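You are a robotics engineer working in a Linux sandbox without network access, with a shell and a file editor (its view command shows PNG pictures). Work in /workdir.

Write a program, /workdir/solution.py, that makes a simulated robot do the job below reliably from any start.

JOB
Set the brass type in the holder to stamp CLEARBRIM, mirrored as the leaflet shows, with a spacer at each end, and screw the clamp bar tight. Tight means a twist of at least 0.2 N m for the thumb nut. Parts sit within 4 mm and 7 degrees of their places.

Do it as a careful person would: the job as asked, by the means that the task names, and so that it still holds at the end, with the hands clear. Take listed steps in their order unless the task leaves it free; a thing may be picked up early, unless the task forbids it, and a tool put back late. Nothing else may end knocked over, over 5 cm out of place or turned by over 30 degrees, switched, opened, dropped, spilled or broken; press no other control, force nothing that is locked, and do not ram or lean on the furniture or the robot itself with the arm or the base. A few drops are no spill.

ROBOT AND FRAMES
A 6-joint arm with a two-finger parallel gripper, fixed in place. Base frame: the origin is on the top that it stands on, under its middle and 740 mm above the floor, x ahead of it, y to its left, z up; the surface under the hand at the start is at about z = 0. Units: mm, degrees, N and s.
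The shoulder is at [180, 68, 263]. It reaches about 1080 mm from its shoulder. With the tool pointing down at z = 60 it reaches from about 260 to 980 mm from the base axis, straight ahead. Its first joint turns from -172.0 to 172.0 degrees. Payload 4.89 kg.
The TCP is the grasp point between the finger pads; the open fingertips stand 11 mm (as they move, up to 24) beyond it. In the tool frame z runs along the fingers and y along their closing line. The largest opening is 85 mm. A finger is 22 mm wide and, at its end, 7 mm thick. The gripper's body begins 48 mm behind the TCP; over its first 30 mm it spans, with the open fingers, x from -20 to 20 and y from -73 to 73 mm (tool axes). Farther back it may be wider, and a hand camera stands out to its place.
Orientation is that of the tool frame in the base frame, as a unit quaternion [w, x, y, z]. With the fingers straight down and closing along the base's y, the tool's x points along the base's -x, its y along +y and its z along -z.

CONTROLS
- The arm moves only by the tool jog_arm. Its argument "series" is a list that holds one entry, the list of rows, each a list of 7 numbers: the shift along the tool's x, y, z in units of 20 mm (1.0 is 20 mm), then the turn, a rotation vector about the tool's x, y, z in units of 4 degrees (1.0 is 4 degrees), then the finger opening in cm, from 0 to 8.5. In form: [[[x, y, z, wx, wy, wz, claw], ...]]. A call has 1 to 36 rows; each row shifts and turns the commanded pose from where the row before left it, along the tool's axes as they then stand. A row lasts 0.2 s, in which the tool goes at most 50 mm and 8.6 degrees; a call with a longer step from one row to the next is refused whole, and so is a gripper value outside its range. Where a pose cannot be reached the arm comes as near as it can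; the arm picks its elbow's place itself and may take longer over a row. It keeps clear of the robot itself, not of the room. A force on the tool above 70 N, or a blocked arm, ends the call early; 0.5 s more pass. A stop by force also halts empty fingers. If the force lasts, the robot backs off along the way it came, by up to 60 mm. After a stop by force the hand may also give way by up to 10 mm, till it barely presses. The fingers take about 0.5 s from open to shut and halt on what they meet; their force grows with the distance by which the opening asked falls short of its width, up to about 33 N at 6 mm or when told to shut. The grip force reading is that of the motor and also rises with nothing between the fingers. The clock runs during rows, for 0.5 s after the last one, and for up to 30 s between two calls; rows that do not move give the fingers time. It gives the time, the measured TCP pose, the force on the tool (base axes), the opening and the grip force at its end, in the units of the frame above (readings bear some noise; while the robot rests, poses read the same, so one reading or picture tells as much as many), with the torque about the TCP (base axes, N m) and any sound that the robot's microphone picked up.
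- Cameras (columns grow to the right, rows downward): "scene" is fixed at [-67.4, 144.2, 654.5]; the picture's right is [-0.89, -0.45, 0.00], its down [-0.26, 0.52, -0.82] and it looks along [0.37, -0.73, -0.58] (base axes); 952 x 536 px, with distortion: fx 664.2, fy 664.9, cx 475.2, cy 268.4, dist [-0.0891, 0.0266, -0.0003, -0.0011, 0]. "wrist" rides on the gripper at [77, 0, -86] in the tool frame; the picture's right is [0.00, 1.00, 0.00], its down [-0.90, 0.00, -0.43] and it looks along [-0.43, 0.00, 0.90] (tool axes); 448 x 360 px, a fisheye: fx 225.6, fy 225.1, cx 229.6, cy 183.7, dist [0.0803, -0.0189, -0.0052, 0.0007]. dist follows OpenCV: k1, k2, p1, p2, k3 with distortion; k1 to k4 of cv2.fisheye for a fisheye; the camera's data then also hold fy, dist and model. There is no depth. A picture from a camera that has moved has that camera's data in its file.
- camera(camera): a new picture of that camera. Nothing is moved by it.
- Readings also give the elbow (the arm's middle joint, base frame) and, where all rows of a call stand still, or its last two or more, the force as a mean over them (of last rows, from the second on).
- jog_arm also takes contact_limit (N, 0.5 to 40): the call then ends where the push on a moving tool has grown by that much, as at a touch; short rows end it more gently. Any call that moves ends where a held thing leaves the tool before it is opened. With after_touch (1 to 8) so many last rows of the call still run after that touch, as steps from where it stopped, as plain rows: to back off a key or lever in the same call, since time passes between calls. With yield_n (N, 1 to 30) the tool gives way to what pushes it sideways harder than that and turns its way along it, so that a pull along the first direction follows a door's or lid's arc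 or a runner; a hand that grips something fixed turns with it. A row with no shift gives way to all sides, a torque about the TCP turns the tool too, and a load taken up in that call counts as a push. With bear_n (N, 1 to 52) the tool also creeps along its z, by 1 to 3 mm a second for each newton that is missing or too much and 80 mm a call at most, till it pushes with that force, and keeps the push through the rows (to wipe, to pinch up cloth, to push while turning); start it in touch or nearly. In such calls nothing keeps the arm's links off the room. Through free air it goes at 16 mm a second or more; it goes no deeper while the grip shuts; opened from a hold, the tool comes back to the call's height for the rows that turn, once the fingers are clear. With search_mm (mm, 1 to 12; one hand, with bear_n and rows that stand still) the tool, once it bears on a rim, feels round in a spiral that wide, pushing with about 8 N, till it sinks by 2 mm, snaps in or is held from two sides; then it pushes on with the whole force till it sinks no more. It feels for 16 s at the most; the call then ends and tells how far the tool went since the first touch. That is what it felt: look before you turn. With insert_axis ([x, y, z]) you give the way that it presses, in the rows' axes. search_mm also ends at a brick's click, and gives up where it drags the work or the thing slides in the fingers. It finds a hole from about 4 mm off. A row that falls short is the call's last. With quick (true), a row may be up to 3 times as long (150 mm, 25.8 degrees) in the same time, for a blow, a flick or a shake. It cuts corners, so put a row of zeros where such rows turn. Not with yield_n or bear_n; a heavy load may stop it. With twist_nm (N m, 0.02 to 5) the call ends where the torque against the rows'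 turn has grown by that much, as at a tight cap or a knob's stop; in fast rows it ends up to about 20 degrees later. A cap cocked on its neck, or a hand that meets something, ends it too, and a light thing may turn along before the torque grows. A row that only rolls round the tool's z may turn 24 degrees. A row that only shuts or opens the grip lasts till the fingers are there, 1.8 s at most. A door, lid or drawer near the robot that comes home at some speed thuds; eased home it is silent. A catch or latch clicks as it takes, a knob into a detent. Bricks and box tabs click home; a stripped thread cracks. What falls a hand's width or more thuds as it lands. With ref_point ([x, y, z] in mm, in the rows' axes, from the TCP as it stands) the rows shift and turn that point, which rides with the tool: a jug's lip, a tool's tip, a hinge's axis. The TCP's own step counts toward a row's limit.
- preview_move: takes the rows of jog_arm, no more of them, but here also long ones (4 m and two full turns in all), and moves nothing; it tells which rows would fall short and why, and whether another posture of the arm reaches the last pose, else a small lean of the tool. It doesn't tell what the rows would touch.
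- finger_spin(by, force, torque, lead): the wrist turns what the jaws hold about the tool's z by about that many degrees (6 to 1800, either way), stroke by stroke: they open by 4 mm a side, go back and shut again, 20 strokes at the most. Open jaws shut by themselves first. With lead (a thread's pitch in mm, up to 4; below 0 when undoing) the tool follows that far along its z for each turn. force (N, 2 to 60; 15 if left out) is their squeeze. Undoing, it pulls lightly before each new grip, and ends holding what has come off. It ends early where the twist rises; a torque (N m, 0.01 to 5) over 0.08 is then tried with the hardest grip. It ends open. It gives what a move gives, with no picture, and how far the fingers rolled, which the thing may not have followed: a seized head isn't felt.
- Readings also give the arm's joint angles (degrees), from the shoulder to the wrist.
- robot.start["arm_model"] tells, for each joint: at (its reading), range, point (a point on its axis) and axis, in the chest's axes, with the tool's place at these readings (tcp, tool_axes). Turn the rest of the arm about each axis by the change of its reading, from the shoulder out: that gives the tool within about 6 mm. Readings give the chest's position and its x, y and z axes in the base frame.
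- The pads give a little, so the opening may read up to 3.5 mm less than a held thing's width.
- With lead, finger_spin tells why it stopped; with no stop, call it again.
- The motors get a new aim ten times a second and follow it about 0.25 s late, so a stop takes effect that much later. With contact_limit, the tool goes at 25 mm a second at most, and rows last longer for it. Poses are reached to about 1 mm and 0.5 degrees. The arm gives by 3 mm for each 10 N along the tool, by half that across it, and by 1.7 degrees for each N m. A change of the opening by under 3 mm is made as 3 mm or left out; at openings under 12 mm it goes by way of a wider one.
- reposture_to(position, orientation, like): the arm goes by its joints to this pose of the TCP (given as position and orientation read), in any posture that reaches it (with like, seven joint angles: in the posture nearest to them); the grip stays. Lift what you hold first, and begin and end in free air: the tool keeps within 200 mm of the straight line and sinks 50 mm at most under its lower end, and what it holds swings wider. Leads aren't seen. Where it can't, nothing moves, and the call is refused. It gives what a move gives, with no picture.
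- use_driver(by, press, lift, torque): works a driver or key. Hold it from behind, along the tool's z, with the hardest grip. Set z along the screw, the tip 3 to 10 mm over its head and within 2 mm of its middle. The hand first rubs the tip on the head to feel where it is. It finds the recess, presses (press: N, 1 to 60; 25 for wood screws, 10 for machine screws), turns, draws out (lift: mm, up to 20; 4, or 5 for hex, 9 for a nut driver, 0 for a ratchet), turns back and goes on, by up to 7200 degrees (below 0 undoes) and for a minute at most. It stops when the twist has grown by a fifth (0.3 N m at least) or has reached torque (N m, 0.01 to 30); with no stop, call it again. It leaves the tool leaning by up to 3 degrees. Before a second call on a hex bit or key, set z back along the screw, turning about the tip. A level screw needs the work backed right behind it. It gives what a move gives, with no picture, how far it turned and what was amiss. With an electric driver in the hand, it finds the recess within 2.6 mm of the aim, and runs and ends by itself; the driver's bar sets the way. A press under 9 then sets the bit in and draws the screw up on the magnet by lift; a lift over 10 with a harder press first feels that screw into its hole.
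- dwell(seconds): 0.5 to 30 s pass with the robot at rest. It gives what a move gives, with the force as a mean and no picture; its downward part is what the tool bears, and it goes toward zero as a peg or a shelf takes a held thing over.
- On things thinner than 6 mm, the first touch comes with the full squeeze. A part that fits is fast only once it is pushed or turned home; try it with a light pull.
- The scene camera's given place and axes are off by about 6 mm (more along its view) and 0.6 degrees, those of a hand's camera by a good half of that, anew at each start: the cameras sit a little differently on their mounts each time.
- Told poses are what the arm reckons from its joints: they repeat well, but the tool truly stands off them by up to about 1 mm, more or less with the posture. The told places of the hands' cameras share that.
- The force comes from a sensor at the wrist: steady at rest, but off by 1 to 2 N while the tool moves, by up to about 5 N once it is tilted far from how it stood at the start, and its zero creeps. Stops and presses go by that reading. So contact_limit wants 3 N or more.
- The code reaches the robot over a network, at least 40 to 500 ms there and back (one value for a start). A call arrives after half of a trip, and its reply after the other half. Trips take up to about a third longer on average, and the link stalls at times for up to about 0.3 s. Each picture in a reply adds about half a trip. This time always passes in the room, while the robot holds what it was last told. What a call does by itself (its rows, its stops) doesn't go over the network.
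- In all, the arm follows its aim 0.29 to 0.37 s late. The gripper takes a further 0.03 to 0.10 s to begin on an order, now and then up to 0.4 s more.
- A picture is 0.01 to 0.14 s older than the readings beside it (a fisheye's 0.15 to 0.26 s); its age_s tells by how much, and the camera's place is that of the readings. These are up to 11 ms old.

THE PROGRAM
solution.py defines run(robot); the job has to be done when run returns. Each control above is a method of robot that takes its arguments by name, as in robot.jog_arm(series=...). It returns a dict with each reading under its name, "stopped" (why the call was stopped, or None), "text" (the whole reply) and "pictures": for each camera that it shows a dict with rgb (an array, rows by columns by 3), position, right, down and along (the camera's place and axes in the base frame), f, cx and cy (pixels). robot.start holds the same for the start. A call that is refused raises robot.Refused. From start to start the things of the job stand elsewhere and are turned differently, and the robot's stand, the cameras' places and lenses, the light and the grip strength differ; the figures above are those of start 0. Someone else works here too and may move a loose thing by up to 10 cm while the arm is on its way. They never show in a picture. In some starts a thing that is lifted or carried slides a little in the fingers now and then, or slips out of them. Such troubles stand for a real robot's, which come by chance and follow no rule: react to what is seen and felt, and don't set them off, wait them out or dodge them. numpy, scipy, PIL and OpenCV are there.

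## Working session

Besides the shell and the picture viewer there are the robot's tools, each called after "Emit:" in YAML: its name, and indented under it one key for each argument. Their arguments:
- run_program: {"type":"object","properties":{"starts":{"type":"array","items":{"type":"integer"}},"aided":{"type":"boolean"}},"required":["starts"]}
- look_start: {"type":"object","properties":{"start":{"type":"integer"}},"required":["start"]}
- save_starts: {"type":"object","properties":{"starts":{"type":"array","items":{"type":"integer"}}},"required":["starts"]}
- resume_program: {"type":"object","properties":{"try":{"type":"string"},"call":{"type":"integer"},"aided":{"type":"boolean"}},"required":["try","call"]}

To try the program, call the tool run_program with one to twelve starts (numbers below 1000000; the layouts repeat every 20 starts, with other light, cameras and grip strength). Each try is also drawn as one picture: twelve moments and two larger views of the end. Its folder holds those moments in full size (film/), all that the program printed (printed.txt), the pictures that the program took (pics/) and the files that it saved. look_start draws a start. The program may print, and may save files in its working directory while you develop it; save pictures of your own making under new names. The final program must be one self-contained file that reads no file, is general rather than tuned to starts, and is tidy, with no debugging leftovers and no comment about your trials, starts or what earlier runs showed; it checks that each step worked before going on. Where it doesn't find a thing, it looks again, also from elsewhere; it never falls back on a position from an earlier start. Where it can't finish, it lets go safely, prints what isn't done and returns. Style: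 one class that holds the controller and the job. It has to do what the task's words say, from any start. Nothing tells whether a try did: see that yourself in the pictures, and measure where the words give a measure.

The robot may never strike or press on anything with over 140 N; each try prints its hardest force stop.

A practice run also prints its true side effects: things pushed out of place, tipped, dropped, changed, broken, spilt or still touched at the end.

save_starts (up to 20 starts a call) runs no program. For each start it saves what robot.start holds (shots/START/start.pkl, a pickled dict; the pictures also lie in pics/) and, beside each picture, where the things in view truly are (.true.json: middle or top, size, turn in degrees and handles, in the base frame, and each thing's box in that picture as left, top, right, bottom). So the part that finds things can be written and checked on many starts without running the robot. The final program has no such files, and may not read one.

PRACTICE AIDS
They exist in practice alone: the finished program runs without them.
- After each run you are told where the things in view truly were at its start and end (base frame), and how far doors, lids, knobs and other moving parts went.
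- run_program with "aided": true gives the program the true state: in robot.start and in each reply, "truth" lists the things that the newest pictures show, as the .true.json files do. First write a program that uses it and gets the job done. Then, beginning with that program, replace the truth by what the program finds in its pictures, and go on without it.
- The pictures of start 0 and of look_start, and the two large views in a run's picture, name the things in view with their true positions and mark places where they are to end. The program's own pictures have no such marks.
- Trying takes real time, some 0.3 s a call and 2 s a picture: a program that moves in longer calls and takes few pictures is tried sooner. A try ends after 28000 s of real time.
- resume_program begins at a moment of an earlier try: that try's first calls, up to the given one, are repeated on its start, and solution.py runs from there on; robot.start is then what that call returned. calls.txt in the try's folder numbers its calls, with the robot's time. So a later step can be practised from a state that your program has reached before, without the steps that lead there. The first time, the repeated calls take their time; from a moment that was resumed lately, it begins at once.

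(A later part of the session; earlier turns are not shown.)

View /workdir/dev/z.png

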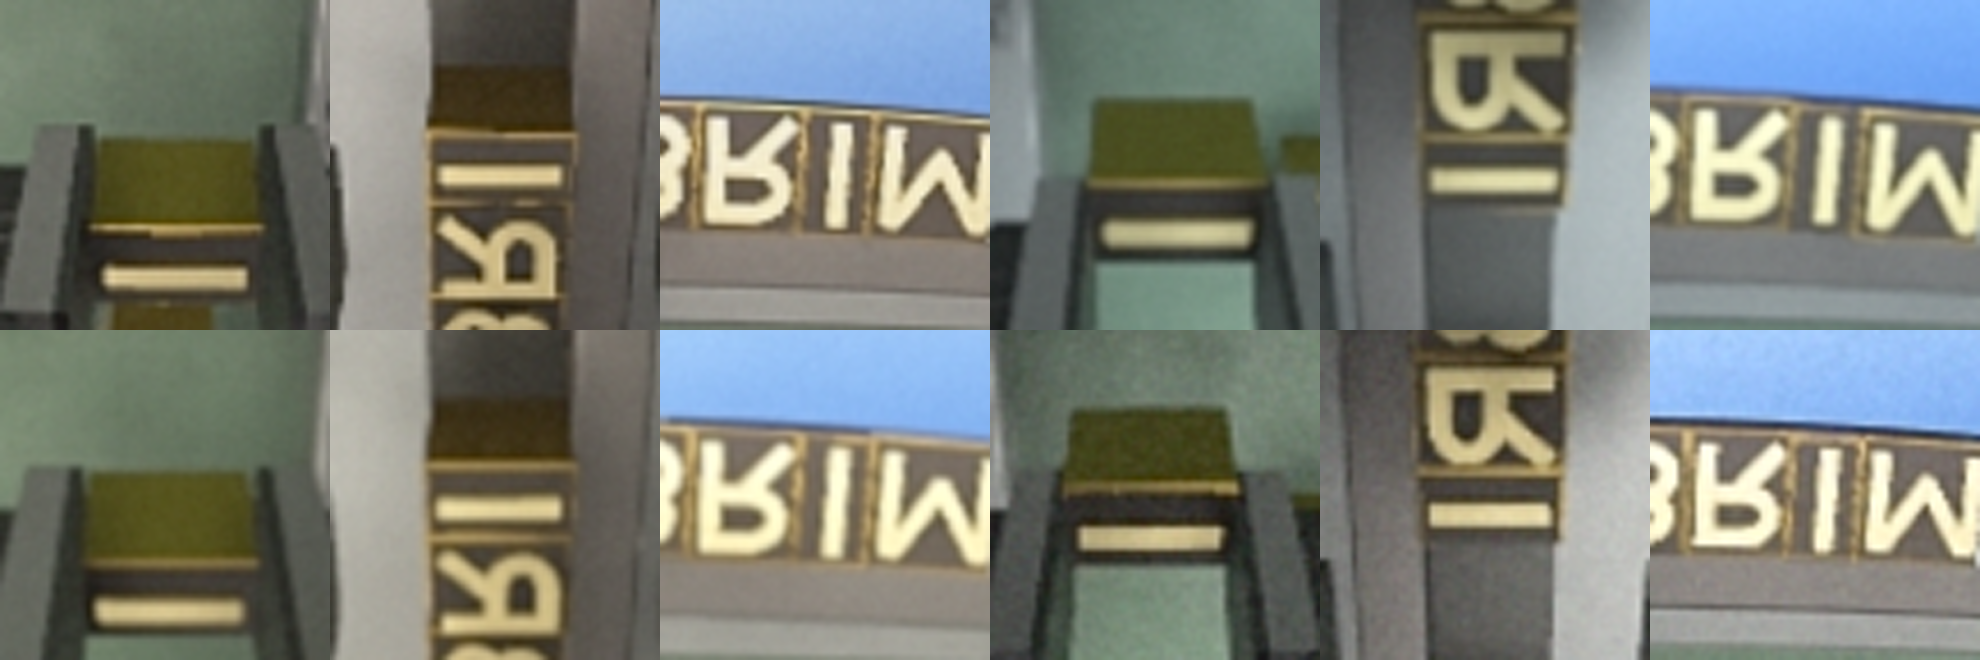

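```bash
cd /workdir/dev; cat p1_head.py
```

```text
"""Sets the brass type for a word in the hot foil holder and screws the clamp bar down.

Units are mm, degrees and N. A pose is [x, y, z of the foot, yaw] in the base frame.
The holder's own x runs to the right as seen from its open front, its y towards its back wall.
"""
import functools
import itertools
import math
from types import SimpleNamespace as Record

import cv2
import numpy as np
from scipy.ndimage import map_coordinates, maximum_filter
from scipy.optimize import least_squares
from scipy.spatial.transform import Rotation

WORD = "CLEARBRIM"

# Holder, in its own frame.
PLATE_HALF, PLATE_TOP = (169.5, 41.6), 14.0
SLOT_END, SLOT_BACK, SLOT_FRONT, SLOT_FLOOR = 94.7, 20.1, -1.8, 17.8
WALL_END, WALL_BACK, WALL_TOP = 107.0, 32.2, 27.0
STUD_X, STUD_Y, STUD_TOP = 128.8, -15.0, 38.0
THREAD = 6.2
TIGHT = 0.2
MISHAPS = 24

# Width, depth and height of the loose things.
TYPE_WIDTH = dict(A=20, B=17, C=18, E=16, I=12, L=15, M=23, P=16, R=17, T=19)
SIZE = {letter: (width, 21.0, 23.0) for letter, width in TYPE_WIDTH.items()}
SIZE.update(spacer=(16.0, 21.0, 19.0), nut=(25.6, 25.6, 13.0), bar=(297.0, 26.0, 12.0))
SYMMETRY = dict.fromkeys(TYPE_WIDTH, 360) | dict(I=180, spacer=180, bar=180, nut=15)
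RELIEF, COLLAR = 2.3, 3.5
CARD_SLOPE = 0.43

# Parts without a letter that lie level, but on a wrong face: what they are and how they are turned.
# A spacer's foot is chamfered, so that face shows smaller than its top.
LYING = {"spacer on its back": ("spacer", [90, 0, 0]), "spacer on its side": ("spacer", [0, 90, 0]),
         "spacer on its head": ("spacer", [180, 0, 0]), "nut on its head": ("nut", [180, 0, 0])}
SIZE.update(zip(LYING, [(16.0, 18.4, 21.0), (18.4, 21.0, 16.0), (14.8, 19.8, 19.0), SIZE["nut"]]))

# Hand and arm. The "tip" is the point between the ends of the nearly shut fingers.
TIP, FINGER_HALF = 24.0, 11.0
LENS_AT = np.array([77.0, 0.0, -85.0])
WRIST_RANGE, WRIST_BACK, WRIST_LINK, WRIST_RADIUS = 168.0, 266.0, 100.0, 60.0
PITCH_RANGE = -30, 60
HOVER, CARRY, CARRY_LOW = 55.0, 46.0, 31.0
UP = np.array([0.0, 0.0, 1.0])

# Where the wrist camera looks from: x and y in the holder's frame, and on which side of the hand it is.
STATIONS = [(0, 30, -90), (317, 20, 0), (317, -200, 0), (0, -250, -90), (0, -110, -90), (-317, -200, 180), (-317, 20, 180)]
BACK_STATIONS = [(-150, 50, 180), (0, 50, 180), (150, 50, 0)]

SCAN_STEP = 1.2
NEAR, ANY, FAR = -1, 0, 1
COMPASS = np.array([[math.cos(k * math.pi / 12), math.sin(k * math.pi / 12)] for k in range(24)])


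def arc(x, y, rx, ry, start, end, steps=8):
    angles = np.radians(np.linspace(start, end, steps + 1))
    return list(zip(x + rx * np.cos(angles), y + ry * np.sin(angles)))


def bowl(stem, reach, top, bottom, rx):
    """The belly of a mirrored B, P or R."""
    return [(stem, top), *arc(reach + rx, (top + bottom) / 2, rx, (top - bottom) / 2, 90, 270), (stem, bottom)]


# Centre lines of the mirrored letters, as they stand in the holder.
STROKES = {
    "A": [[(-7.4, -8.3), (-0.45, 7), (0.45, 7), (7.4, -8.3)], [(-4.5, -2.9), (4.5, -2.9)]],
    "B": [[(5.5, -7), *bowl(5.5, -4.5, 7, 0.3, 4.1)], bowl(5.5, -5.5, 0.3, -7, 4.1)],
    "C": [arc(-0.8, 0, 6.8, 7, -149, 149, 16)],
    "E": [[(-6.6, 7), (5, 7), (5, -7), (-6.6, -7)], [(5, 0), (-4.6, 0)]],
    "I": [[(0, -8.6), (0, 8.6)]],
    "L": [[(4.5, 8.6), (4.5, -7), (-6.1, -7)]],
    "M": [[(-8.4, -8.6), (-8.4, 7.1), (-7.6, 7.1), (0, -3.4), (7.6, 7.1), (8.4, 7.1), (8.4, -8.6)]],
    "P": [[(4.8, -8.6), *bowl(4.8, -4.9, 7, -1.1, 4.1)]],
    "R": [[(5.5, -8.6), *bowl(5.5, -5.4, 7, -0.6, 4.5)], [(0.3, -0.6), (-6.5, -7.9)]],
    "T": [[(-7.8, 7), (7.8, 7)], [(0, 7), (0, -8.6)]],
}


# ---------------------------------------------------------------- geometry

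def wrap(angle, period=360.0):
    return (angle + period / 2) % period - period / 2


def unit(vector):
    return vector / (np.linalg.norm(vector) + 1e-9)


def spin(yaw):
    c, s = math.cos(math.radians(yaw)), math.sin(math.radians(yaw))
    return np.array([[c, -s, 0.0], [s, c, 0.0], [0.0, 0.0, 1.0]])


def turn(degrees):
    """Matrix of a rotation vector."""
    return Rotation.from_rotvec(degrees, degrees=True).as_matrix()


def turn_between(first, second):
    """Rotation vector that leads from the first axes to the second, in the first ones."""
    return Rotation.from_matrix(first.T @ second).as_rotvec(degrees=True)


def pointing_down(yaw, pitch=0.0):
    """Tool axes with the fingers down and the camera on the side of the given yaw; a pitch raises the camera."""
    return spin(yaw) @ np.diag([1.0, -1.0, -1.0]) @ turn([0, pitch, 0])


def yaw_of(axes):
    return math.degrees(math.atan2(axes[0, 1], -axes[1, 1]))


def to_base(pose, points):
    return np.asarray(points, float) @ spin(pose[3]).T + pose[:3]


def to_local(pose, points):
    return (np.asarray(points, float) - pose[:3]) @ spin(pose[3])


def grid(half_x, half_y, step, z=0.0):
    """Level points around the origin, with x along the columns and y along the rows."""
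    nx, ny = int(half_x / step), int(half_y / step)
    x, y = np.meshgrid(np.arange(-nx, nx + 1) * step, np.arange(-ny, ny + 1) * step)
    return np.stack([x, y, np.full(x.shape, float(z))], -1)


def within(points, half_x, y_from, y_to):
    return (abs(points[..., 0]) <= half_x) & (points[..., 1] >= y_from) & (points[..., 1] <= y_to)


def holder_top(local):
    """The holder's height at points in its own frame."""
    block = within(local, WALL_END, SLOT_FRONT, WALL_BACK)
    return np.maximum.reduce([
        (PLATE_TOP + 0.7) * within(local, PLATE_HALF[0], -PLATE_HALF[1], PLATE_HALF[1]),
        SLOT_FLOOR * block,
        WALL_TOP * (block & ~within(local, SLOT_END, SLOT_FRONT, SLOT_BACK)),
        STUD_TOP * (np.hypot(abs(local[..., 0]) - STUD_X, local[..., 1] - STUD_Y) < 4.5)])


# ---------------------------------------------------------------- cameras

def read_picture(picture):
    left, _, right = np.linalg.svd(np.array([picture["right"], picture["down"], picture["along"]], float).T)
    return Record(rgb=np.asarray(picture["rgb"], np.float32), origin=np.array(picture["position"], float),
                  axes=left @ right, focal=np.array([picture["f"], picture.get("fy", picture["f"])]),
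                  centre=np.array([picture["cx"], picture["cy"]]), dist=np.array(picture.get("dist", [0.0] * 5)),
                  fisheye=picture.get("model") == "fisheye", tip=None)


def changed(record, **fields):
    return Record(**{**vars(record), **fields})


def remounted(view, mount):
    """The view with its camera shifted and turned along its own axes."""
    return changed(view, origin=view.origin + view.axes @ mount[:3], axes=view.axes @ turn(mount[3:]))


def project(view, points):
    q = (points - view.origin) @ view.axes
    k = view.dist
    if view.fisheye:
        radius = np.hypot(q[..., 0], q[..., 1]) + 1e-9
        angle = np.arctan2(radius, q[..., 2])
        s = angle ** 2
        flat = q[..., :2] * (angle * (1 + s * (k[0] + s * (k[1] + s * (k[2] + s * k[3])))) / radius)[..., None]
    else:
        x, y = np.moveaxis(np.clip(q[..., :2] / np.maximum(q[..., 2:], 1.0), -1.3, 1.3), -1, 0)
        s = x * x + y * y
        gain = 1 + s * (k[0] + s * (k[1] + s * k[4]))
        flat = np.stack([x * gain + 2 * k[2] * x * y + k[3] * (s + 2 * x * x),
                         y * gain + 2 * k[3] * x * y + k[2] * (s + 2 * y * y)], -1)
    return flat * view.focal + view.centre


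def in_sight(view, points):
    """Which points lie in the picture and are not hidden by the hand."""
    pixels = project(view, points)
    seen = (pixels > 3).all(-1) & (pixels < np.array(view.rgb.shape[1::-1]) - 4).all(-1)
    if view.tip is None:
        return seen
    lens = (view.origin - view.tip) @ view.tool
    ray = (points - view.origin) @ view.tool
    inward = np.maximum(-ray[..., 0], 1e-6)
    last = np.minimum(np.minimum((lens[0] + FINGER_HALF) / inward, (1.5 - lens[2]) / np.maximum(ray[..., 2], 1e-6)), 1)
    fingers = (lens[0] - last * inward < FINGER_HALF + 1.5) & (abs(lens[1] + last * ray[..., 1]) > view.gap / 2 - 1)
    inside = np.linalg.norm((pixels - view.centre) / view.focal, axis=-1) < 1.1
    return seen & inside & ~fingers & (inward < 1.5 * ray[..., 2])


def colours_at(view, pixels):
    rows_columns = [pixels[..., 1], pixels[..., 0]]
    return np.stack([map_coordinates(view.rgb[..., c], rows_columns, order=1, mode="nearest") for c in range(3)], -1)


def tones(view, points):
    """Brightness, redness and blueness at the points, as logarithms relative to the green bench."""
    logs = np.log(colours_at(view, project(view, points)) + 8)
    logs -= bench_colour(view)
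    return logs.mean(-1), logs[..., 0] - logs[..., 1], logs[..., 2] - logs[..., 1]


def bench_colour(view):
    logs = np.log(view.rgb[::4, ::4].reshape(-1, 3) + 8)
    green = logs[:, 1] - logs[:, [0, 2]].max(1)
    return np.median(logs[green >= np.percentile(green, 85)], 0)


# ---------------------------------------------------------------- outlines

def line(start, end, count, side=ANY):
    """Points on an edge, each with its direction; the body lies to the left of it.

    A NEAR edge counts only where the body's side at it faces the camera, a FAR one only where it does not.
    """
    start, end = np.array(start, float), np.array(end, float)
    along = (end - start) / np.linalg.norm(end - start)
    return [[*(start + (end - start) * (i + 0.5) / count), *along, side] for i in range(count)]


def circle(x, y, z, radius, count, side=ANY):
    return [[x + radius * math.cos(a), y + radius * math.sin(a), z, -math.sin(a), math.cos(a), 0, side]
            for a in np.arange(count) * 2 * math.pi / count]


def rectangle(half_x, half_y, z, count_x, count_y, side=ANY):
    x, y = half_x - 1.5, half_y - 1.5
    return (line((-x, -half_y, z), (x, -half_y, z), count_x, side)
            + line((half_x, -y, z), (half_x, y, z), count_y, side)
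            + line((x, half_y, z), (-x, half_y, z), count_x, side)
            + line((-half_x, y, z), (-half_x, -y, z), count_y, side))


def holder_outline():
    (x, y), plate, wall = PLATE_HALF, PLATE_TOP - 0.35, WALL_TOP - 0.6
    rows = line((-x, -y, plate), (x, -y, plate), 28, FAR)
    rows += line((WALL_END - 4, WALL_BACK, wall), (4 - WALL_END, WALL_BACK, wall), 20, FAR)
    rows += line((-90, SLOT_BACK + 0.35, wall), (90, SLOT_BACK + 0.35, wall), 20)
    rows += line((-85, SLOT_FRONT, SLOT_FLOOR - 1.4), (85, SLOT_FRONT, SLOT_FLOOR - 1.4), 16)
    for end in (-1, 1):
        rows += line((end * x, -end * (y - 4), plate), (end * x, end * (y - 4), plate), 10, FAR)
        rows += line((end * 143 + 22, y, plate), (end * 143 - 22, y, plate), 6, FAR)
        rows += line((end * WALL_END, 15 - 13 * end, wall), (end * WALL_END, 15 + 13 * end, wall), 8, FAR)
        rows += line((end * (SLOT_END + 0.5), 2, wall), (end * (SLOT_END + 0.5), 17, wall), 8)
        for screw_y in (-31, 31):
            rows += circle(end * 159.7, screw_y, PLATE_TOP + 0.7, 4.4, 12)
    return rows


def nut_outline(rim_foot):
    return circle(0, 0, rim_foot + 13 - COLLAR, 12.6, 32) + circle(0, 0, rim_foot, 12.6, 32, NEAR) + circle(0, 0, 13, 3.1, 12)


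OUTLINE = {
    "holder": np.array(holder_outline()),
    "bar": np.array(rectangle(148.4, 12.9, 11.8, 50, 8, FAR) + rectangle(148.4, 12.9, 0.2, 50, 8, NEAR)
                    + circle(-STUD_X, 0, 12, 3.6, 16) + circle(STUD_X, 0, 12, 3.6, 16)),
    "nut": np.array(nut_outline(COLLAR)),
    "nut on its head": np.array(nut_outline(0.0)),
    **{kind: np.array(rectangle(x / 2, y / 2, z, 8, 10)) for kind, (x, y, z) in SIZE.items() if kind.startswith("spacer")},
}


def visible_outline(view, outline, pose):
    """The outline's points that the view shows, their pixels, and the directions along and across the edge there."""
    points, along = to_base(pose, outline[:, :3]), outline[:, 3:6] @ spin(pose[3]).T
    side = np.where(((view.origin - points) * np.cross(along, UP)).sum(1) > 0, NEAR, FAR)
    usable = in_sight(view, points) & ((outline[:, 6] == ANY) | (outline[:, 6] == side))
    pixels = project(view, points[usable])
    tangent = project(view, points[usable] + 0.5 * along[usable]) - pixels
    tangent /= np.linalg.norm(tangent, axis=1, keepdims=True)
    return outline[usable, :3], pixels, tangent, tangent[:, ::-1] * [-1, 1]


def align(views, outline, pose, span, turns=(0,)):
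    """The pose, shifted by up to span and turned, at which the outline lies best on edges."""
    shifts = grid(span, span, 0.8).reshape(-1, 3)
    merits = np.zeros((len(turns), len(shifts)))
    for view, (i, yaw) in itertools.product(views, enumerate(turns)):
        turned = np.add(pose, [0, 0, 0, yaw])
        points, _, _, normal = visible_outline(view, outline, turned)
        pixels = project(view, to_base(turned, points) + shifts[:, None])
        slope = np.linalg.norm(colours_at(view, pixels + normal) - colours_at(view, pixels - normal), axis=-1)
        merits[i] += (slope / (slope + 25)).sum(1)
    best_turn, best_shift = np.unravel_index(merits.argmax(), merits.shape)
    return np.add(pose, [*shifts[best_shift], turns[best_turn]])


def find_edges(view, outline, pose, reach):
    """Looks for the outline's edges up to reach pixels from where the pose puts them."""
    points, pixels, tangent, normal = visible_outline(view, outline, pose)
    steps = np.arange(-reach - 0.75, reach + 0.76, 0.25)
    across = pixels[:, None] + normal[:, None] * steps[:, None]
    profile = sum(colours_at(view, across + k * tangent[:, None]) for k in (-0.8, 0, 0.8)) / 3
    slope = np.linalg.norm(profile[:, 6:] - profile[:, :-6], axis=-1)
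    steps, rows = steps[3:-3], np.arange(len(pixels))
    peaks = (slope[:, 1:-1] >= slope[:, :-2]) & (slope[:, 1:-1] > slope[:, 2:])
    merit = peaks * slope[:, 1:-1] * np.exp(-(steps[1:-1] / reach) ** 2)
    best = merit.argmax(1) + 1
    before, top, after = (slope[rows, best + k] for k in (-1, 0, 1))
    offset = steps[best] + np.clip(0.125 * (after - before) / (2 * top - before - after + 1e-9), -0.25, 0.25)
    found = peaks.any(1) & (top > 5 + 0.05 * profile.mean((1, 2)))
    return Record(points=points[found], pixels=(pixels + normal * offset[:, None])[found],
                  normal=normal[found], sought=len(pixels))


def edge_errors(view, edges, pose):
    return ((project(view, to_base(pose, edges.points)) - edges.pixels) * edges.normal).sum(1)


def agreement(errors, edges):
    """The share of the edge points sought that lie where the fit puts them."""
    return np.sum(abs(errors) < 0.7) / max(sum(found.sought for found in edges), 12)


def fit_outline(views, outline, pose, reaches=(4, 2.5, 1.5), z_play=0.01):
    """Moves the pose onto the edges in the views; also gives their agreement with it."""
    first = np.array(pose, float)
    for reach in reaches:
        edges = [find_edges(view, outline, pose, reach) for view in views]
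        anchor = np.array([*pose[:2], first[2], pose[3]])

        def errors(step):
            misses = [edge_errors(view, found, anchor + step) for view, found in zip(views, edges)]
            return np.concatenate([*misses, step * [0.15, 0.15, 0, 0.05], np.full(16, 0.2 * step[2] / z_play)])

        result = least_squares(errors, np.zeros(4), loss="cauchy", f_scale=0.25 * reach, max_nfev=20)
        pose = anchor + result.x
    return pose, agreement(result.fun[:-20], edges)


# ---------------------------------------------------------------- searching

def holder_pattern(step):
    points = grid(PLATE_HALF[0] + 20, PLATE_HALF[1] + 20, step)
    plate = within(points, PLATE_HALF[0], -PLATE_HALF[1], PLATE_HALF[1])
    dark = 0.45 * within(points, WALL_END, SLOT_FRONT, WALL_BACK) + 0.55 * within(points, SLOT_END, SLOT_FRONT, SLOT_BACK)
    return np.dstack([plate, dark]).astype(np.float32)


def holder_features(view, points):
    light, red, blue = tones(view, points)
    grey = np.clip(np.minimum(red, blue) / 0.18, 0, 1)
    around = cv2.GaussianBlur(light * grey, None, 7) / (cv2.GaussianBlur(grey, None, 7) + 0.05)
    return np.dstack([grey, grey * np.clip(1.5 * (around - light) + 0.2, 0, 1)])


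def bar_pattern(step):
    return within(grid(170, 30, step), 148.5, -13, 13).astype(np.float32)


def bar_features(view, points):
    _, red, blue = tones(view, points)
    return np.clip((blue - red - 0.2) / 0.4, 0, 1)[..., None]


def search_pattern(view, features, pattern, middle, radius, step, yaws):
    """Best match of a pattern in the view as seen from above, at the height of middle: (score, pose)."""
    points = grid(radius, radius, step) + middle
    image = (features(view, points) * in_sight(view, points)[..., None]).astype(np.float32)
    half, best = (len(points) - 1) / 2, (-1.0, None)
    for yaw in yaws:
        turned = cv2.warpAffine(image, cv2.getRotationMatrix2D((half, half), yaw, 1), image.shape[:2])
        turned += np.indices(turned.shape).sum(0) % 2 * np.float32(0.1)
        _, score, _, corner = cv2.minMaxLoc(cv2.matchTemplate(turned, pattern, cv2.TM_CCOEFF_NORMED))
        if score > best[0]:
            at = (np.array(corner) + (np.array(pattern.shape[1::-1]) - 1) / 2 - half) * step
            best = score, np.array([*to_base([*middle, yaw], [*at, 0])[:2], 0.0, yaw])
    return best


def search_holder(view, middle, radius, step, yaws):
    return search_pattern(view, holder_features, holder_pattern(step), [*middle[:2], SLOT_FLOOR], radius, step, yaws)


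def search_bar(view, holder):
    def before_cards(view, points):
        return bar_features(view, points) * (to_local(holder, points)[..., 1:2] < 120)

    middle = to_base(holder, [0, -120, 10])
    score, pose = search_pattern(view, before_cards, bar_pattern(3), middle, 400, 3, range(0, 180, 3))
    return score, pose + holder[2] * np.array([0, 0, 1, 0])
```

```bash
cd /workdir/dev; cat p2_scan.py p2b_body.py
```

```text
# ---------------------------------------------------------------- small parts

def ink(letter, points, blur):
    """How far each point of the type's face belongs to the raised letter, from 0 to 1."""
    distance = np.full(points.shape[:-1], np.inf)
    for stroke in STROKES[letter]:
        for i, (start, end) in enumerate(zip(stroke, stroke[1:])):
            length = math.dist(start, end)
            heading = math.degrees(math.atan2(end[1] - start[1], end[0] - start[0]))
            along, aside, _ = np.moveaxis(to_local(np.array([*start, 0, heading]), points), -1, 0)
            piece = np.hypot(along - np.clip(along, 0, length), aside) - 1.6
            piece = np.maximum(piece, -along) if i == 0 else piece
            piece = np.maximum(piece, along - length) if i == len(stroke) - 2 else piece
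            distance = np.minimum(distance, piece)
    return 1 / (1 + np.exp(distance / blur))


def standard(values):
    return unit(values - values.mean())


def fit_letter(views, letter, pose, z_play=0.01):
    """Moves the pose onto the letter in the views; also gives the correlation with it."""
    face = grid(TYPE_WIDTH[letter] / 2 - 1.3, 9.2, 0.65, 23).reshape(-1, 3)
    pose = np.array(pose, float)
    samples = []
    for view in views:
        seen = face[in_sight(view, to_base(pose, face))]
        if len(seen) < 0.6 * len(face):
            return pose, 0.0
        blur = 0.55 * np.linalg.norm(view.origin - pose[:3]) / view.focal[0]
        samples.append((view, view.rgb.mean(2, dtype=float), seen, standard(ink(letter, seen, blur))))

    def errors(step):
        misses = []
        for view, grey, seen, wanted in samples:
            pixels = project(view, to_base(pose + step, seen))
            misses.append(standard(map_coordinates(grey, pixels.T[::-1], order=1, mode="nearest")) - wanted)
        return np.concatenate([*misses, [0.08 * step[2] / z_play]])

    result = least_squares(errors, np.zeros(4), x_scale=[1, 1, 1, 5], max_nfev=25, xtol=1e-3, ftol=1e-4)
    return pose + result.x, 1 - np.sum(result.fun[:-1] ** 2) / (2 * len(views))


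def fit_thing(views, kind, pose, z_play=0.01):
    if kind in STROKES:
        return fit_letter(views, kind, pose, z_play)
    return fit_outline(views, OUTLINE[kind], pose, z_play=z_play)


def peaks_of(score, least, spacing):
    return [tuple(at) for at in np.argwhere((score >= maximum_filter(score, spacing)) & (score > least))]


def disc_mean(image, radius):
    disc = np.linalg.norm(grid(radius, radius, SCAN_STEP), axis=-1) <= radius
    return cv2.filter2D(image, -1, disc / disc.sum())


@functools.cache
def letter_kernel(letter, yaw):
    face = grid(10, 10, SCAN_STEP) @ spin(yaw)
    disc = np.linalg.norm(face, axis=-1) <= 10
    shape = np.where(abs(face[..., 0]) < TYPE_WIDTH[letter] / 2 - 1, ink(letter, face, 0.6), 0.35)
    return standard((shape - shape[disc].mean()) * disc).astype(np.float32)


def letter_guesses(light, red, blue):
    """Places in a picture from above that look like a brass letter: (row, column), letter, yaw."""
    image, letters = np.exp(0.5 * light), list(TYPE_WIDTH)
    spread = np.sqrt(np.maximum(disc_mean(image ** 2, 10) - disc_mean(image, 10) ** 2, 0) + 0.004)
    gain = (disc_mean(red - blue, 12) > 0.08) * (disc_mean(red, 8) > 0.15) / spread * SCAN_STEP / math.sqrt(100 * math.pi)
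    scores, yaws = np.zeros((2, len(letters), *image.shape))
    for (k, letter), yaw in itertools.product(enumerate(letters), range(0, 360, 12)):
        match = cv2.filter2D(image, -1, letter_kernel(letter, yaw)) * gain
        yaws[k][match > scores[k]] = yaw
        scores[k] = np.maximum(scores[k], match)
    for row, column in peaks_of(scores.max(0), 0.55, 9):
        top, left = max(row - 3, 0), max(column - 3, 0)
        near = scores[:, top:row + 4, left:column + 4]
        for k in np.argsort(-near.max((1, 2)))[:4]:
            at = tuple(np.unravel_index(near[k].argmax(), near[k].shape) + np.array([top, left]))
            yield at, letters[k], yaws[k][at]


def nut_guesses(light, red, blue):
    """Places where a dark grey disc of a nut's size lies."""
    dark = np.clip(np.minimum(red, blue) / 0.18, 0, 1) * np.clip(0.6 - light, 0, 1)
    contrast = disc_mean(dark, 11) + 1.8 * disc_mean(dark, 16) - 2.8 * disc_mean(dark, 20)
    return [(at, "nut", 0.0) for at in peaks_of(contrast, 0.3, 17)]


def spacer_guesses(light, red, blue, kind="spacer"):
    """Places where a plain grey rectangle of a spacer's size has an edge on all four sides."""
    slopes = [np.gradient(cv2.GaussianBlur(image, None, 0.7)) for image in (light, 2 * red)]
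    patch, halves = grid(14, 14, SCAN_STEP), np.divide(SIZE[kind][:2], 2)
    score, best_yaw = np.zeros_like(light), np.zeros_like(light)
    for yaw in range(0, 180, 10):
        local, sides = patch @ spin(yaw), []
        for axis, half in enumerate(halves):
            dx, dy, _ = spin(yaw)[:, axis]
            slope = np.minimum(np.hypot(*(dx * by_column + dy * by_row for by_row, by_column in slopes)), 0.15)
            for side in (-half, half):
                kernel = np.exp(-(local[..., axis] - side) ** 2) * (abs(local[..., 1 - axis]) < halves[1 - axis] - 1.5)
                sides.append(cv2.filter2D(slope, -1, kernel / kernel.sum()))
        match = np.min(sides, 0) + np.mean(sides, 0)
        best_yaw[match > score] = yaw
        score = np.maximum(score, match)
    plain = disc_mean(light ** 2, 5) - disc_mean(light, 5) ** 2 < 0.01
    score *= plain & (disc_mean(np.minimum(red, blue), 5) > 0.1) & (disc_mean(light, 5) > -0.3)
    return [(at, kind, best_yaw[at]) for at in peaks_of(score, 0.1, 7)]


def upright_guesses(*shades):
    return [*letter_guesses(*shades), *nut_guesses(*shades), *spacer_guesses(*shades)]


def tipped_spacer_guesses(*shades):
    return [guess for kind in LYING if kind.startswith("spacer") for guess in spacer_guesses(*shades, kind)]


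def supports(holder, place):
    """The heights at which a part may stand at this place."""
    local = to_local(holder, place)
    heights = [] if within(local, PLATE_HALF[0] + 3, -PLATE_HALF[1] - 3, PLATE_HALF[1] + 3) else [0.0]
    if within(local, SLOT_END, SLOT_FRONT, SLOT_BACK):
        heights += [SLOT_FLOOR]
    elif within(local, PLATE_HALF[0], -PLATE_HALF[1], PLATE_HALF[1]):
        heights += [PLATE_TOP]
    if within(local, 150, STUD_Y - 13, WALL_BACK):
        heights += [WALL_TOP]
    return heights


def is_brass(view, letter, pose):
    """Whether a type at this pose would have a brass rim, a bright letter and no bench showing in its face."""
    face = grid(TYPE_WIDTH[letter] / 2 - 2.5, 8, 1, 23)
    light, red, _ = tones(view, to_base(pose, face))
    _, rim_red, rim_blue = tones(view, to_base(pose, np.array(rectangle(TYPE_WIDTH[letter] / 2, 10.5, 21, 10, 10))[:, :3]))
    bright = light[ink(letter, face, 0.3) > 0.8].mean() > -0.2
    return bright and np.percentile(red, 15) > 0.1 and np.mean(rim_red - rim_blue) > 0.15


def looks_like(view, kind, pose, score):
    """Whether a fit is good and lies on something of that kind's colour."""
    if kind in STROKES:
        return score > (0.94 if kind == "L" else 0.88) and is_brass(view, kind, pose)
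    light, red, blue = tones(view, to_base(pose, np.array(circle(0, 0, SIZE[kind][2], 8 if kind == "nut" else 5.5, 24))[:, :3]))
    grey = red.mean() > 0.1 and blue.mean() > 0.1 and light.std() < 0.12
    return grey and (score > 0.55 and light.mean() < 0.1 if kind == "nut" else score > 0.75 and light.mean() > -0.2)


def scan(view, holder, guesses):
    """The small parts that a wrist picture shows lying level."""
    height = view.origin[2] - 22
    frame = np.array([*view.origin[:2], 22, yaw_of(view.tool)])
    points = to_base(frame, grid(0.62 * height, height, SCAN_STEP) - [0.2 * height, 0, 0])
    inner = cv2.erode(in_sight(view, points).astype(np.uint8), np.ones((11, 11)), borderValue=0) > 0
    found, things = [], []
    for at, kind, yaw in guesses(*tones(view, points)):
        for foot in (0.0, PLATE_TOP, SLOT_FLOOR, WALL_TOP):
            top = view.origin + (points[at] - view.origin) * (view.origin[2] - holder[2] - foot - SIZE[kind][2]) / height
            if inner[at] and foot in supports(holder, top) and to_local(holder, top)[1] < 240:
                guess = np.array([*top[:2], holder[2] + foot, frame[3] + yaw])
                if kind in STROKES and not is_brass(view, kind, guess):
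                    continue
                guess = align([view], OUTLINE[kind], guess, 7) if kind == "nut" else guess
                pose, score = fit_thing([view], kind, guess)
                under = to_local(holder, to_base(pose, grid(SIZE[kind][0] / 2 - 2.5, 8, 1)))
                if math.dist(pose[:2], guess[:2]) < 3 and holder_top(under).max() < foot + 1 and looks_like(view, kind, pose, score):
                    rank = score + (kind in STROKES) - 0.001 * foot * (foot != SLOT_FLOOR)
                    found.append((rank, points[at], Record(kind=kind, pose=pose, score=score)))
    found.sort(key=lambda entry: -entry[0])
    while found:
        _, place, thing = found[0]
        things.append(thing)
        found = [entry for entry in found if math.dist(entry[1], place) > 11]
    return things


def is_bench(view, points):
    _, red, blue = tones(view, points)
    return np.maximum(red, blue) < 0.1


def card_front(view, holder):
    """For each 5 mm along the holder, how far behind it the view shows the foot of a standing card."""
    local = grid(500, 110, 5) + [0, 180, 0]
    points = to_base(holder, local)
    covered = (~is_bench(view, points) & in_sight(view, points)).astype(np.uint8)
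    covered = cv2.morphologyEx(covered, cv2.MORPH_OPEN, np.ones((9, 15)), borderValue=0)
    return np.where(covered, local[..., 1] - 5, 300).min(0)


@functools.cache
def hand_points(span, gap):
    """Points in the hand and in the way of its fingers as they close on a span, from the tip in the tool's axes."""
    behind, half_x = (0, 6, 38, 55, 75, 90, 100, 200), (11.5, 11.5, 14, 20, 20, 20, 42, 55)
    inner, outer = (span / 2 - 1.5,) * 3 + (0,) * 5, (gap / 2 + 6.7, gap / 2 + 14.5, gap / 2 + 26, 52, 68, 68, 45, 50)
    points = list(itertools.product((60, 80, 97), (-22, -11, 0, 11, 22), (-98,)))
    for z in (0, 6, 14, 22, 30, 38, 46, 55, 65, 75, *range(90, 201, 10)):
        x, near, far = (np.interp(z, behind, profile) for profile in (half_x, inner, outer))
        y = np.linspace(near, far, 6)
        points += itertools.product(np.linspace(-x, x, 7), [*y, *-y], [-z])
    return np.array(points)


# ---------------------------------------------------------------- tumbled things
# A "body" is a thing in any attitude: its kind, its middle, and its own axes (z is its top).

@functools.cache
def shape_of(kind):
    """Points on a thing's corners and edges, about its middle."""
    x, y, z = np.divide(SIZE[kind], 2)
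    if kind == "nut":
        return np.array([row[:3] for radius, at in ((x, z), (x, COLLAR - z), (7.5, -z)) for row in circle(0, 0, at, radius, 16)])
    layers = [(x, y, -z), (x, y, z - RELIEF), (x - 2.5, y - 2.5, z)] if kind in STROKES else [(x, y, -z), (x, y, z)]
    return np.array([[i * x, j * y, z] for x, y, z in layers for i in (-1, 0, 1) for j in (-1, 0, 1) if i or j])


def body_of(thing):
    kind, attitude = LYING.get(thing.kind, (thing.kind, [0, 0, 0]))
    return Record(kind=kind, middle=thing.pose[:3] + SIZE[thing.kind][2] / 2 * UP, axes=spin(thing.pose[3]) @ turn(attitude))


def rolls_left(kind, face):
    """How many quarter turns stand a thing up when this direction of its own points up."""
    return round(1 - (abs(face[2]) if kind == "bar" else face[2]))


def corners_of(body):
    return body.middle + shape_of(body.kind) @ body.axes.T


def hovering(body, tops):
    """How far a body is from resting on what is under it, up to 3 mm."""
    inner = 0.97 * corners_of(body) + 0.03 * body.middle
    return min(abs(np.min(inner[:, 2] - tops(inner)) - 0.3), 3)


def cast(origin, points, height):
    """Where the points appear on a level plane, seen from origin."""
    return (origin + (points - origin) * (origin[..., 2:] - height) / (origin[..., 2:] - points[..., 2:]))[..., :2]


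def fill_hull(shape, cells):
    mask = np.zeros(shape, np.uint8)
    cv2.fillConvexPoly(mask, cv2.convexHull(np.rint(cells * 8).astype(np.int32)), 1, shift=3)
    return mask > 0


def disc(radius):
    return (np.linalg.norm(grid(radius, radius, 1), axis=-1) <= radius).astype(np.uint8)


def grown(mask, radius):
    return cv2.dilate(mask.astype(np.uint8), disc(radius)) > 0


def stains(view, kind, middle, half, step, solids):
    """Maps the view round middle: what has the kind's colour and is no known solid, and what could hide such a thing."""
    points = grid(half, half, step) + middle
    light, red, blue = tones(view, points)
    if kind == "nut":
        around = cv2.morphologyEx(light.astype(np.float32), cv2.MORPH_CLOSE, disc(18 / step))
        coloured = (light < around - 0.45) & (light < -0.45)
    else:
        glare = colours_at(view, project(view, points))[..., 0] > 245
        coloured = blue - red > 0.35 if kind == "bar" else red - blue > np.where(glare, 0.1, 0.28)
    hidden = ~in_sight(view, points)
    coloured &= ~hidden
    pale = (red > 0.17) & ~hidden & (kind in STROKES)
    for solid_kind, corners in solids:
        shade = fill_hull(hidden.shape, (cast(view.origin, corners, middle[2]) - points[0, 0, :2]) / step)
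        hidden |= shade & (corners[:, 2].max() > middle[2] - 4) & (solid_kind != "plate")
        shade = grown(shade, 1.8 / step)
        pale &= ~shade
        if kind == solid_kind or kind in STROKES and solid_kind in STROKES:
            coloured, hidden = coloured & ~shade, hidden | shade
    coloured |= pale & grown(coloured, 12 / step)
    joined = cv2.morphologyEx(coloured.astype(np.uint8), cv2.MORPH_CLOSE, disc(2 / step))
    count, labels = cv2.connectedComponents(cv2.morphologyEx(joined, cv2.MORPH_OPEN, disc(2.2 / step)))
    return Record(points=points, hidden=hidden, blobs=[labels == label for label in range(1, count)])


def silhouette(view, kind, middle, solids):
    """How far the thing near middle reaches in each direction in this view, and a map of how far a point is outside it."""
    length = max(SIZE[kind])
    step = 0.6 + length / 600
    marks = stains(view, kind, middle, 0.6 * length + 40, step, solids)
    near = np.linalg.norm(marks.points - middle, axis=-1) < 0.4 * length + 10
    blob = max(marks.blobs, key=lambda blob: np.sum(blob & near), default=~near)
    if np.sum(blob & near) * step ** 2 < 80:
        return None
    possible = fill_hull(blob.shape, np.argwhere(blob)[:, ::-1]) | marks.hidden
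    return Record(view=view, origin=view.origin, corner=marks.points[0, 0, :2], step=step, hidden=marks.hidden,
                  centre=marks.points[blob].mean(0), reach=(marks.points[blob][:, :2] @ COMPASS.T).max(0),
                  outside=step * cv2.distanceTransform((~possible).astype(np.uint8), cv2.DIST_L2, 5))


def lettering(body, sights, height):
    """Near 1 where the body's top shows its letter in these sights, below 0 where it shows plain brass.

    Seen at a slant, the letter cannot be read, but it still makes the face uneven.
    """
    face = grid(SIZE[body.kind][0] / 2 - 2.5, 8, 1).reshape(-1, 3)
    uneven = np.eye(len(face)) - (face + UP) @ np.linalg.pinv(face + UP)
    letters = np.array([unit(ink(body.kind, side * face, 0.7) @ uneven) for side in (1, -1)])
    points = body.middle + (face + grid(3, 3, 1, 10.5).reshape(-1, 1, 3)) @ body.axes.T
    centred, votes, weights = len(points) // 2, 0.0, 0.1
    for sight in sights:
        facing = unit(sight.origin - body.middle) @ body.axes[:, 2]
        cells = np.rint((cast(sight.origin, points[centred], height) - sight.corner) / sight.step).astype(int)
        shown = 1 - sight.hidden[tuple(np.clip(cells, 0, len(sight.hidden) - 1).T[::-1])].mean()
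        if facing > 0.25 and shown > 0.6:
            light = np.log(colours_at(sight.view, project(sight.view, points)).mean(-1) + 8) @ uneven
            legible = np.max(light @ letters.T / np.sqrt(np.sum(light ** 2 + 0.01, 1, keepdims=True)))
            vote = np.clip((legible - 0.5) / 0.25, -1, 1) if facing > 0.62 else np.clip(light[centred].std() / 0.1 - 1, -0.7, 0.7)
            votes += (facing - 0.25) * vote
            weights += facing - 0.25
    return votes / weights


def fit_level(views, kind, middle, tops):
    """The spacer or nut near middle if it lies level on any of its faces."""
    names = [kind] + [name for name in LYING if LYING[name][0] == kind]
    turns, fits = range(0, 180, 6) if kind == "spacer" else [0], []
    for name, foot in itertools.product(names, np.unique(tops(middle + grid(8, 8, 4)).round(1))):
        pose = align(views[:4], OUTLINE[name], [*middle[:2], foot, 0], 9, turns)
        pose, together = fit_outline(views, OUTLINE[name], pose, z_play=0.3)
        singly = np.mean([fit_outline([view], OUTLINE[name], [*pose[:2], foot, pose[3]], (3, 2, 1.5))[1] for view in views])
        floating = max(abs(pose[2] - foot + 0.5) - 1.5, 0)
        fits.append(((together + 2 * singly) / 3 - 0.1 * floating, body_of(Record(kind=name, pose=pose))))
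    score, body = max(fits, key=lambda fit: fit[0])
    return body if score > 0.6 else None


def fit_body(views, kind, middle, solids, tops):
    """The type or bar near middle whose silhouettes match the views best; of two that touch, one."""
    sights = [sight for sight in (silhouette(view, kind, middle, solids) for view in views) if sight]
    if len(sights) < 2:
        return None
    origins, reaches, outside = (np.array([getattr(sight, name) for sight in sights]) for name in ("origin", "reach", "outside"))
    rays = np.array([sight.centre for sight in sights]) - origins
    across = np.eye(3) - rays[:, :, None] * rays[:, None] / np.sum(rays ** 2, 1)[:, None, None]
    centre = np.linalg.solve(across.sum(0), np.einsum("nij,nj->i", across, origins))
    layers = np.repeat(np.arange(len(sights)), len(shape_of(kind)))

    def body_at(values, axes):
        return Record(kind=kind, middle=values[:3], axes=turn(values[3:]) @ axes)

    def errors(values, axes):
        flat = cast(origins[:, None], corners_of(body_at(values, axes)), middle[2])
        columns, rows = ((flat - sights[0].corner) / sights[0].step).reshape(-1, 2).T
        short = np.maximum(reaches - (flat @ COMPASS.T).max(1), 0).ravel()
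        return np.concatenate([short, map_coordinates(outside, [layers, rows, columns], order=1, mode="nearest"), 0.1 * values[3:5]])

    lengths = (reaches + np.roll(reaches, len(COMPASS) // 2, 1)).mean(0)
    excess = np.append(COMPASS[lengths.argmax()], 0) * (lengths.max() - max(SIZE[kind]) - 12)
    starts = [centre - excess / 2, centre + excess / 2] if lengths.max() > max(SIZE[kind]) + 20 else [centre]
    fits = []
    for start, attitude, yaw in itertools.product(starts, ([0, 0, 0], [180, 0, 0], [90, 0, 0], [0, 90, 0]), range(0, 360, 30)):
        axes = spin(yaw) @ turn(attitude)
        result = least_squares(errors, [*start, 0, 0, 0], args=(axes,), loss="cauchy", x_scale="jac", max_nfev=20)
        body = body_at(result.x, axes)
        cost = math.log(result.cost) + 0.05 * hovering(body, tops)
        cost -= lettering(body, sights, middle[2]) if kind in STROKES else 0
        fits.append((cost, body, result.fun))
    _, body, misses = min(fits, key=lambda fit: fit[0])
    return body if np.mean(misses[:reaches.size] < 1.5) > 0.35 and misses[reaches.size:].mean() < 0.9 else None


def fit_nut(views, middle, tops):
    """The nut near middle whose silhouettes stand out darkest against the views."""
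    step, contrasts = 0.5, []
    points = grid(60, 60, step) + middle
    for view in views:
        light, red, blue = tones(view, points)
        image = cv2.GaussianBlur(light - 1.5 * np.clip(np.minimum(red, blue), 0, 0.25), None, 1.5)
        by_row, by_column = np.gradient(image, step)
        slope = (np.dstack([by_column, by_row]) @ COMPASS.T) * in_sight(view, points)[..., None]
        contrasts.append(slope / (abs(slope) + 0.08))

    def best_of(centre, span, attitudes):
        shifts = np.array(list(itertools.product(np.linspace(-span, span, 13), repeat=3)))
        for axes in attitudes:
            corners, score = centre + shape_of("nut") @ axes.T, 0.0
            for view, contrast in zip(views, contrasts):
                rim = corners[(cast(view.origin, corners, middle[2]) @ COMPASS.T).argmax(0)]
                cells = np.rint((cast(view.origin, rim + shifts[:, None], middle[2]) - points[0, 0, :2]) / step).astype(int)
                columns, rows = np.moveaxis(np.clip(cells, 0, len(points) - 1), -1, 0)
                score = score + contrast[rows, columns, np.arange(len(COMPASS))].mean(1) / len(views)
            yield score.max(), Record(kind="nut", middle=centre + shifts[score.argmax()], axes=axes)

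    leans = [spin(yaw) @ turn([0, lean, 0]) for lean in range(0, 181, 30) for yaw in range(0, 360, 20 if lean % 180 else 360)]
    nudges = [turn([x, y, 0]) for x, y in itertools.product((-12, -6, 0, 6, 12), repeat=2)]
    fits = []
    for _, rough in sorted(best_of(middle, 13, leans), key=lambda fit: -fit[0])[:8]:
        score, body = max(best_of(rough.middle, 3, [rough.axes @ nudge for nudge in nudges]), key=lambda fit: fit[0])
        fits.append((score - 0.02 * hovering(body, tops), body))
    score, body = max(fits, key=lambda fit: fit[0])
    return body if score > 0.48 else None
```

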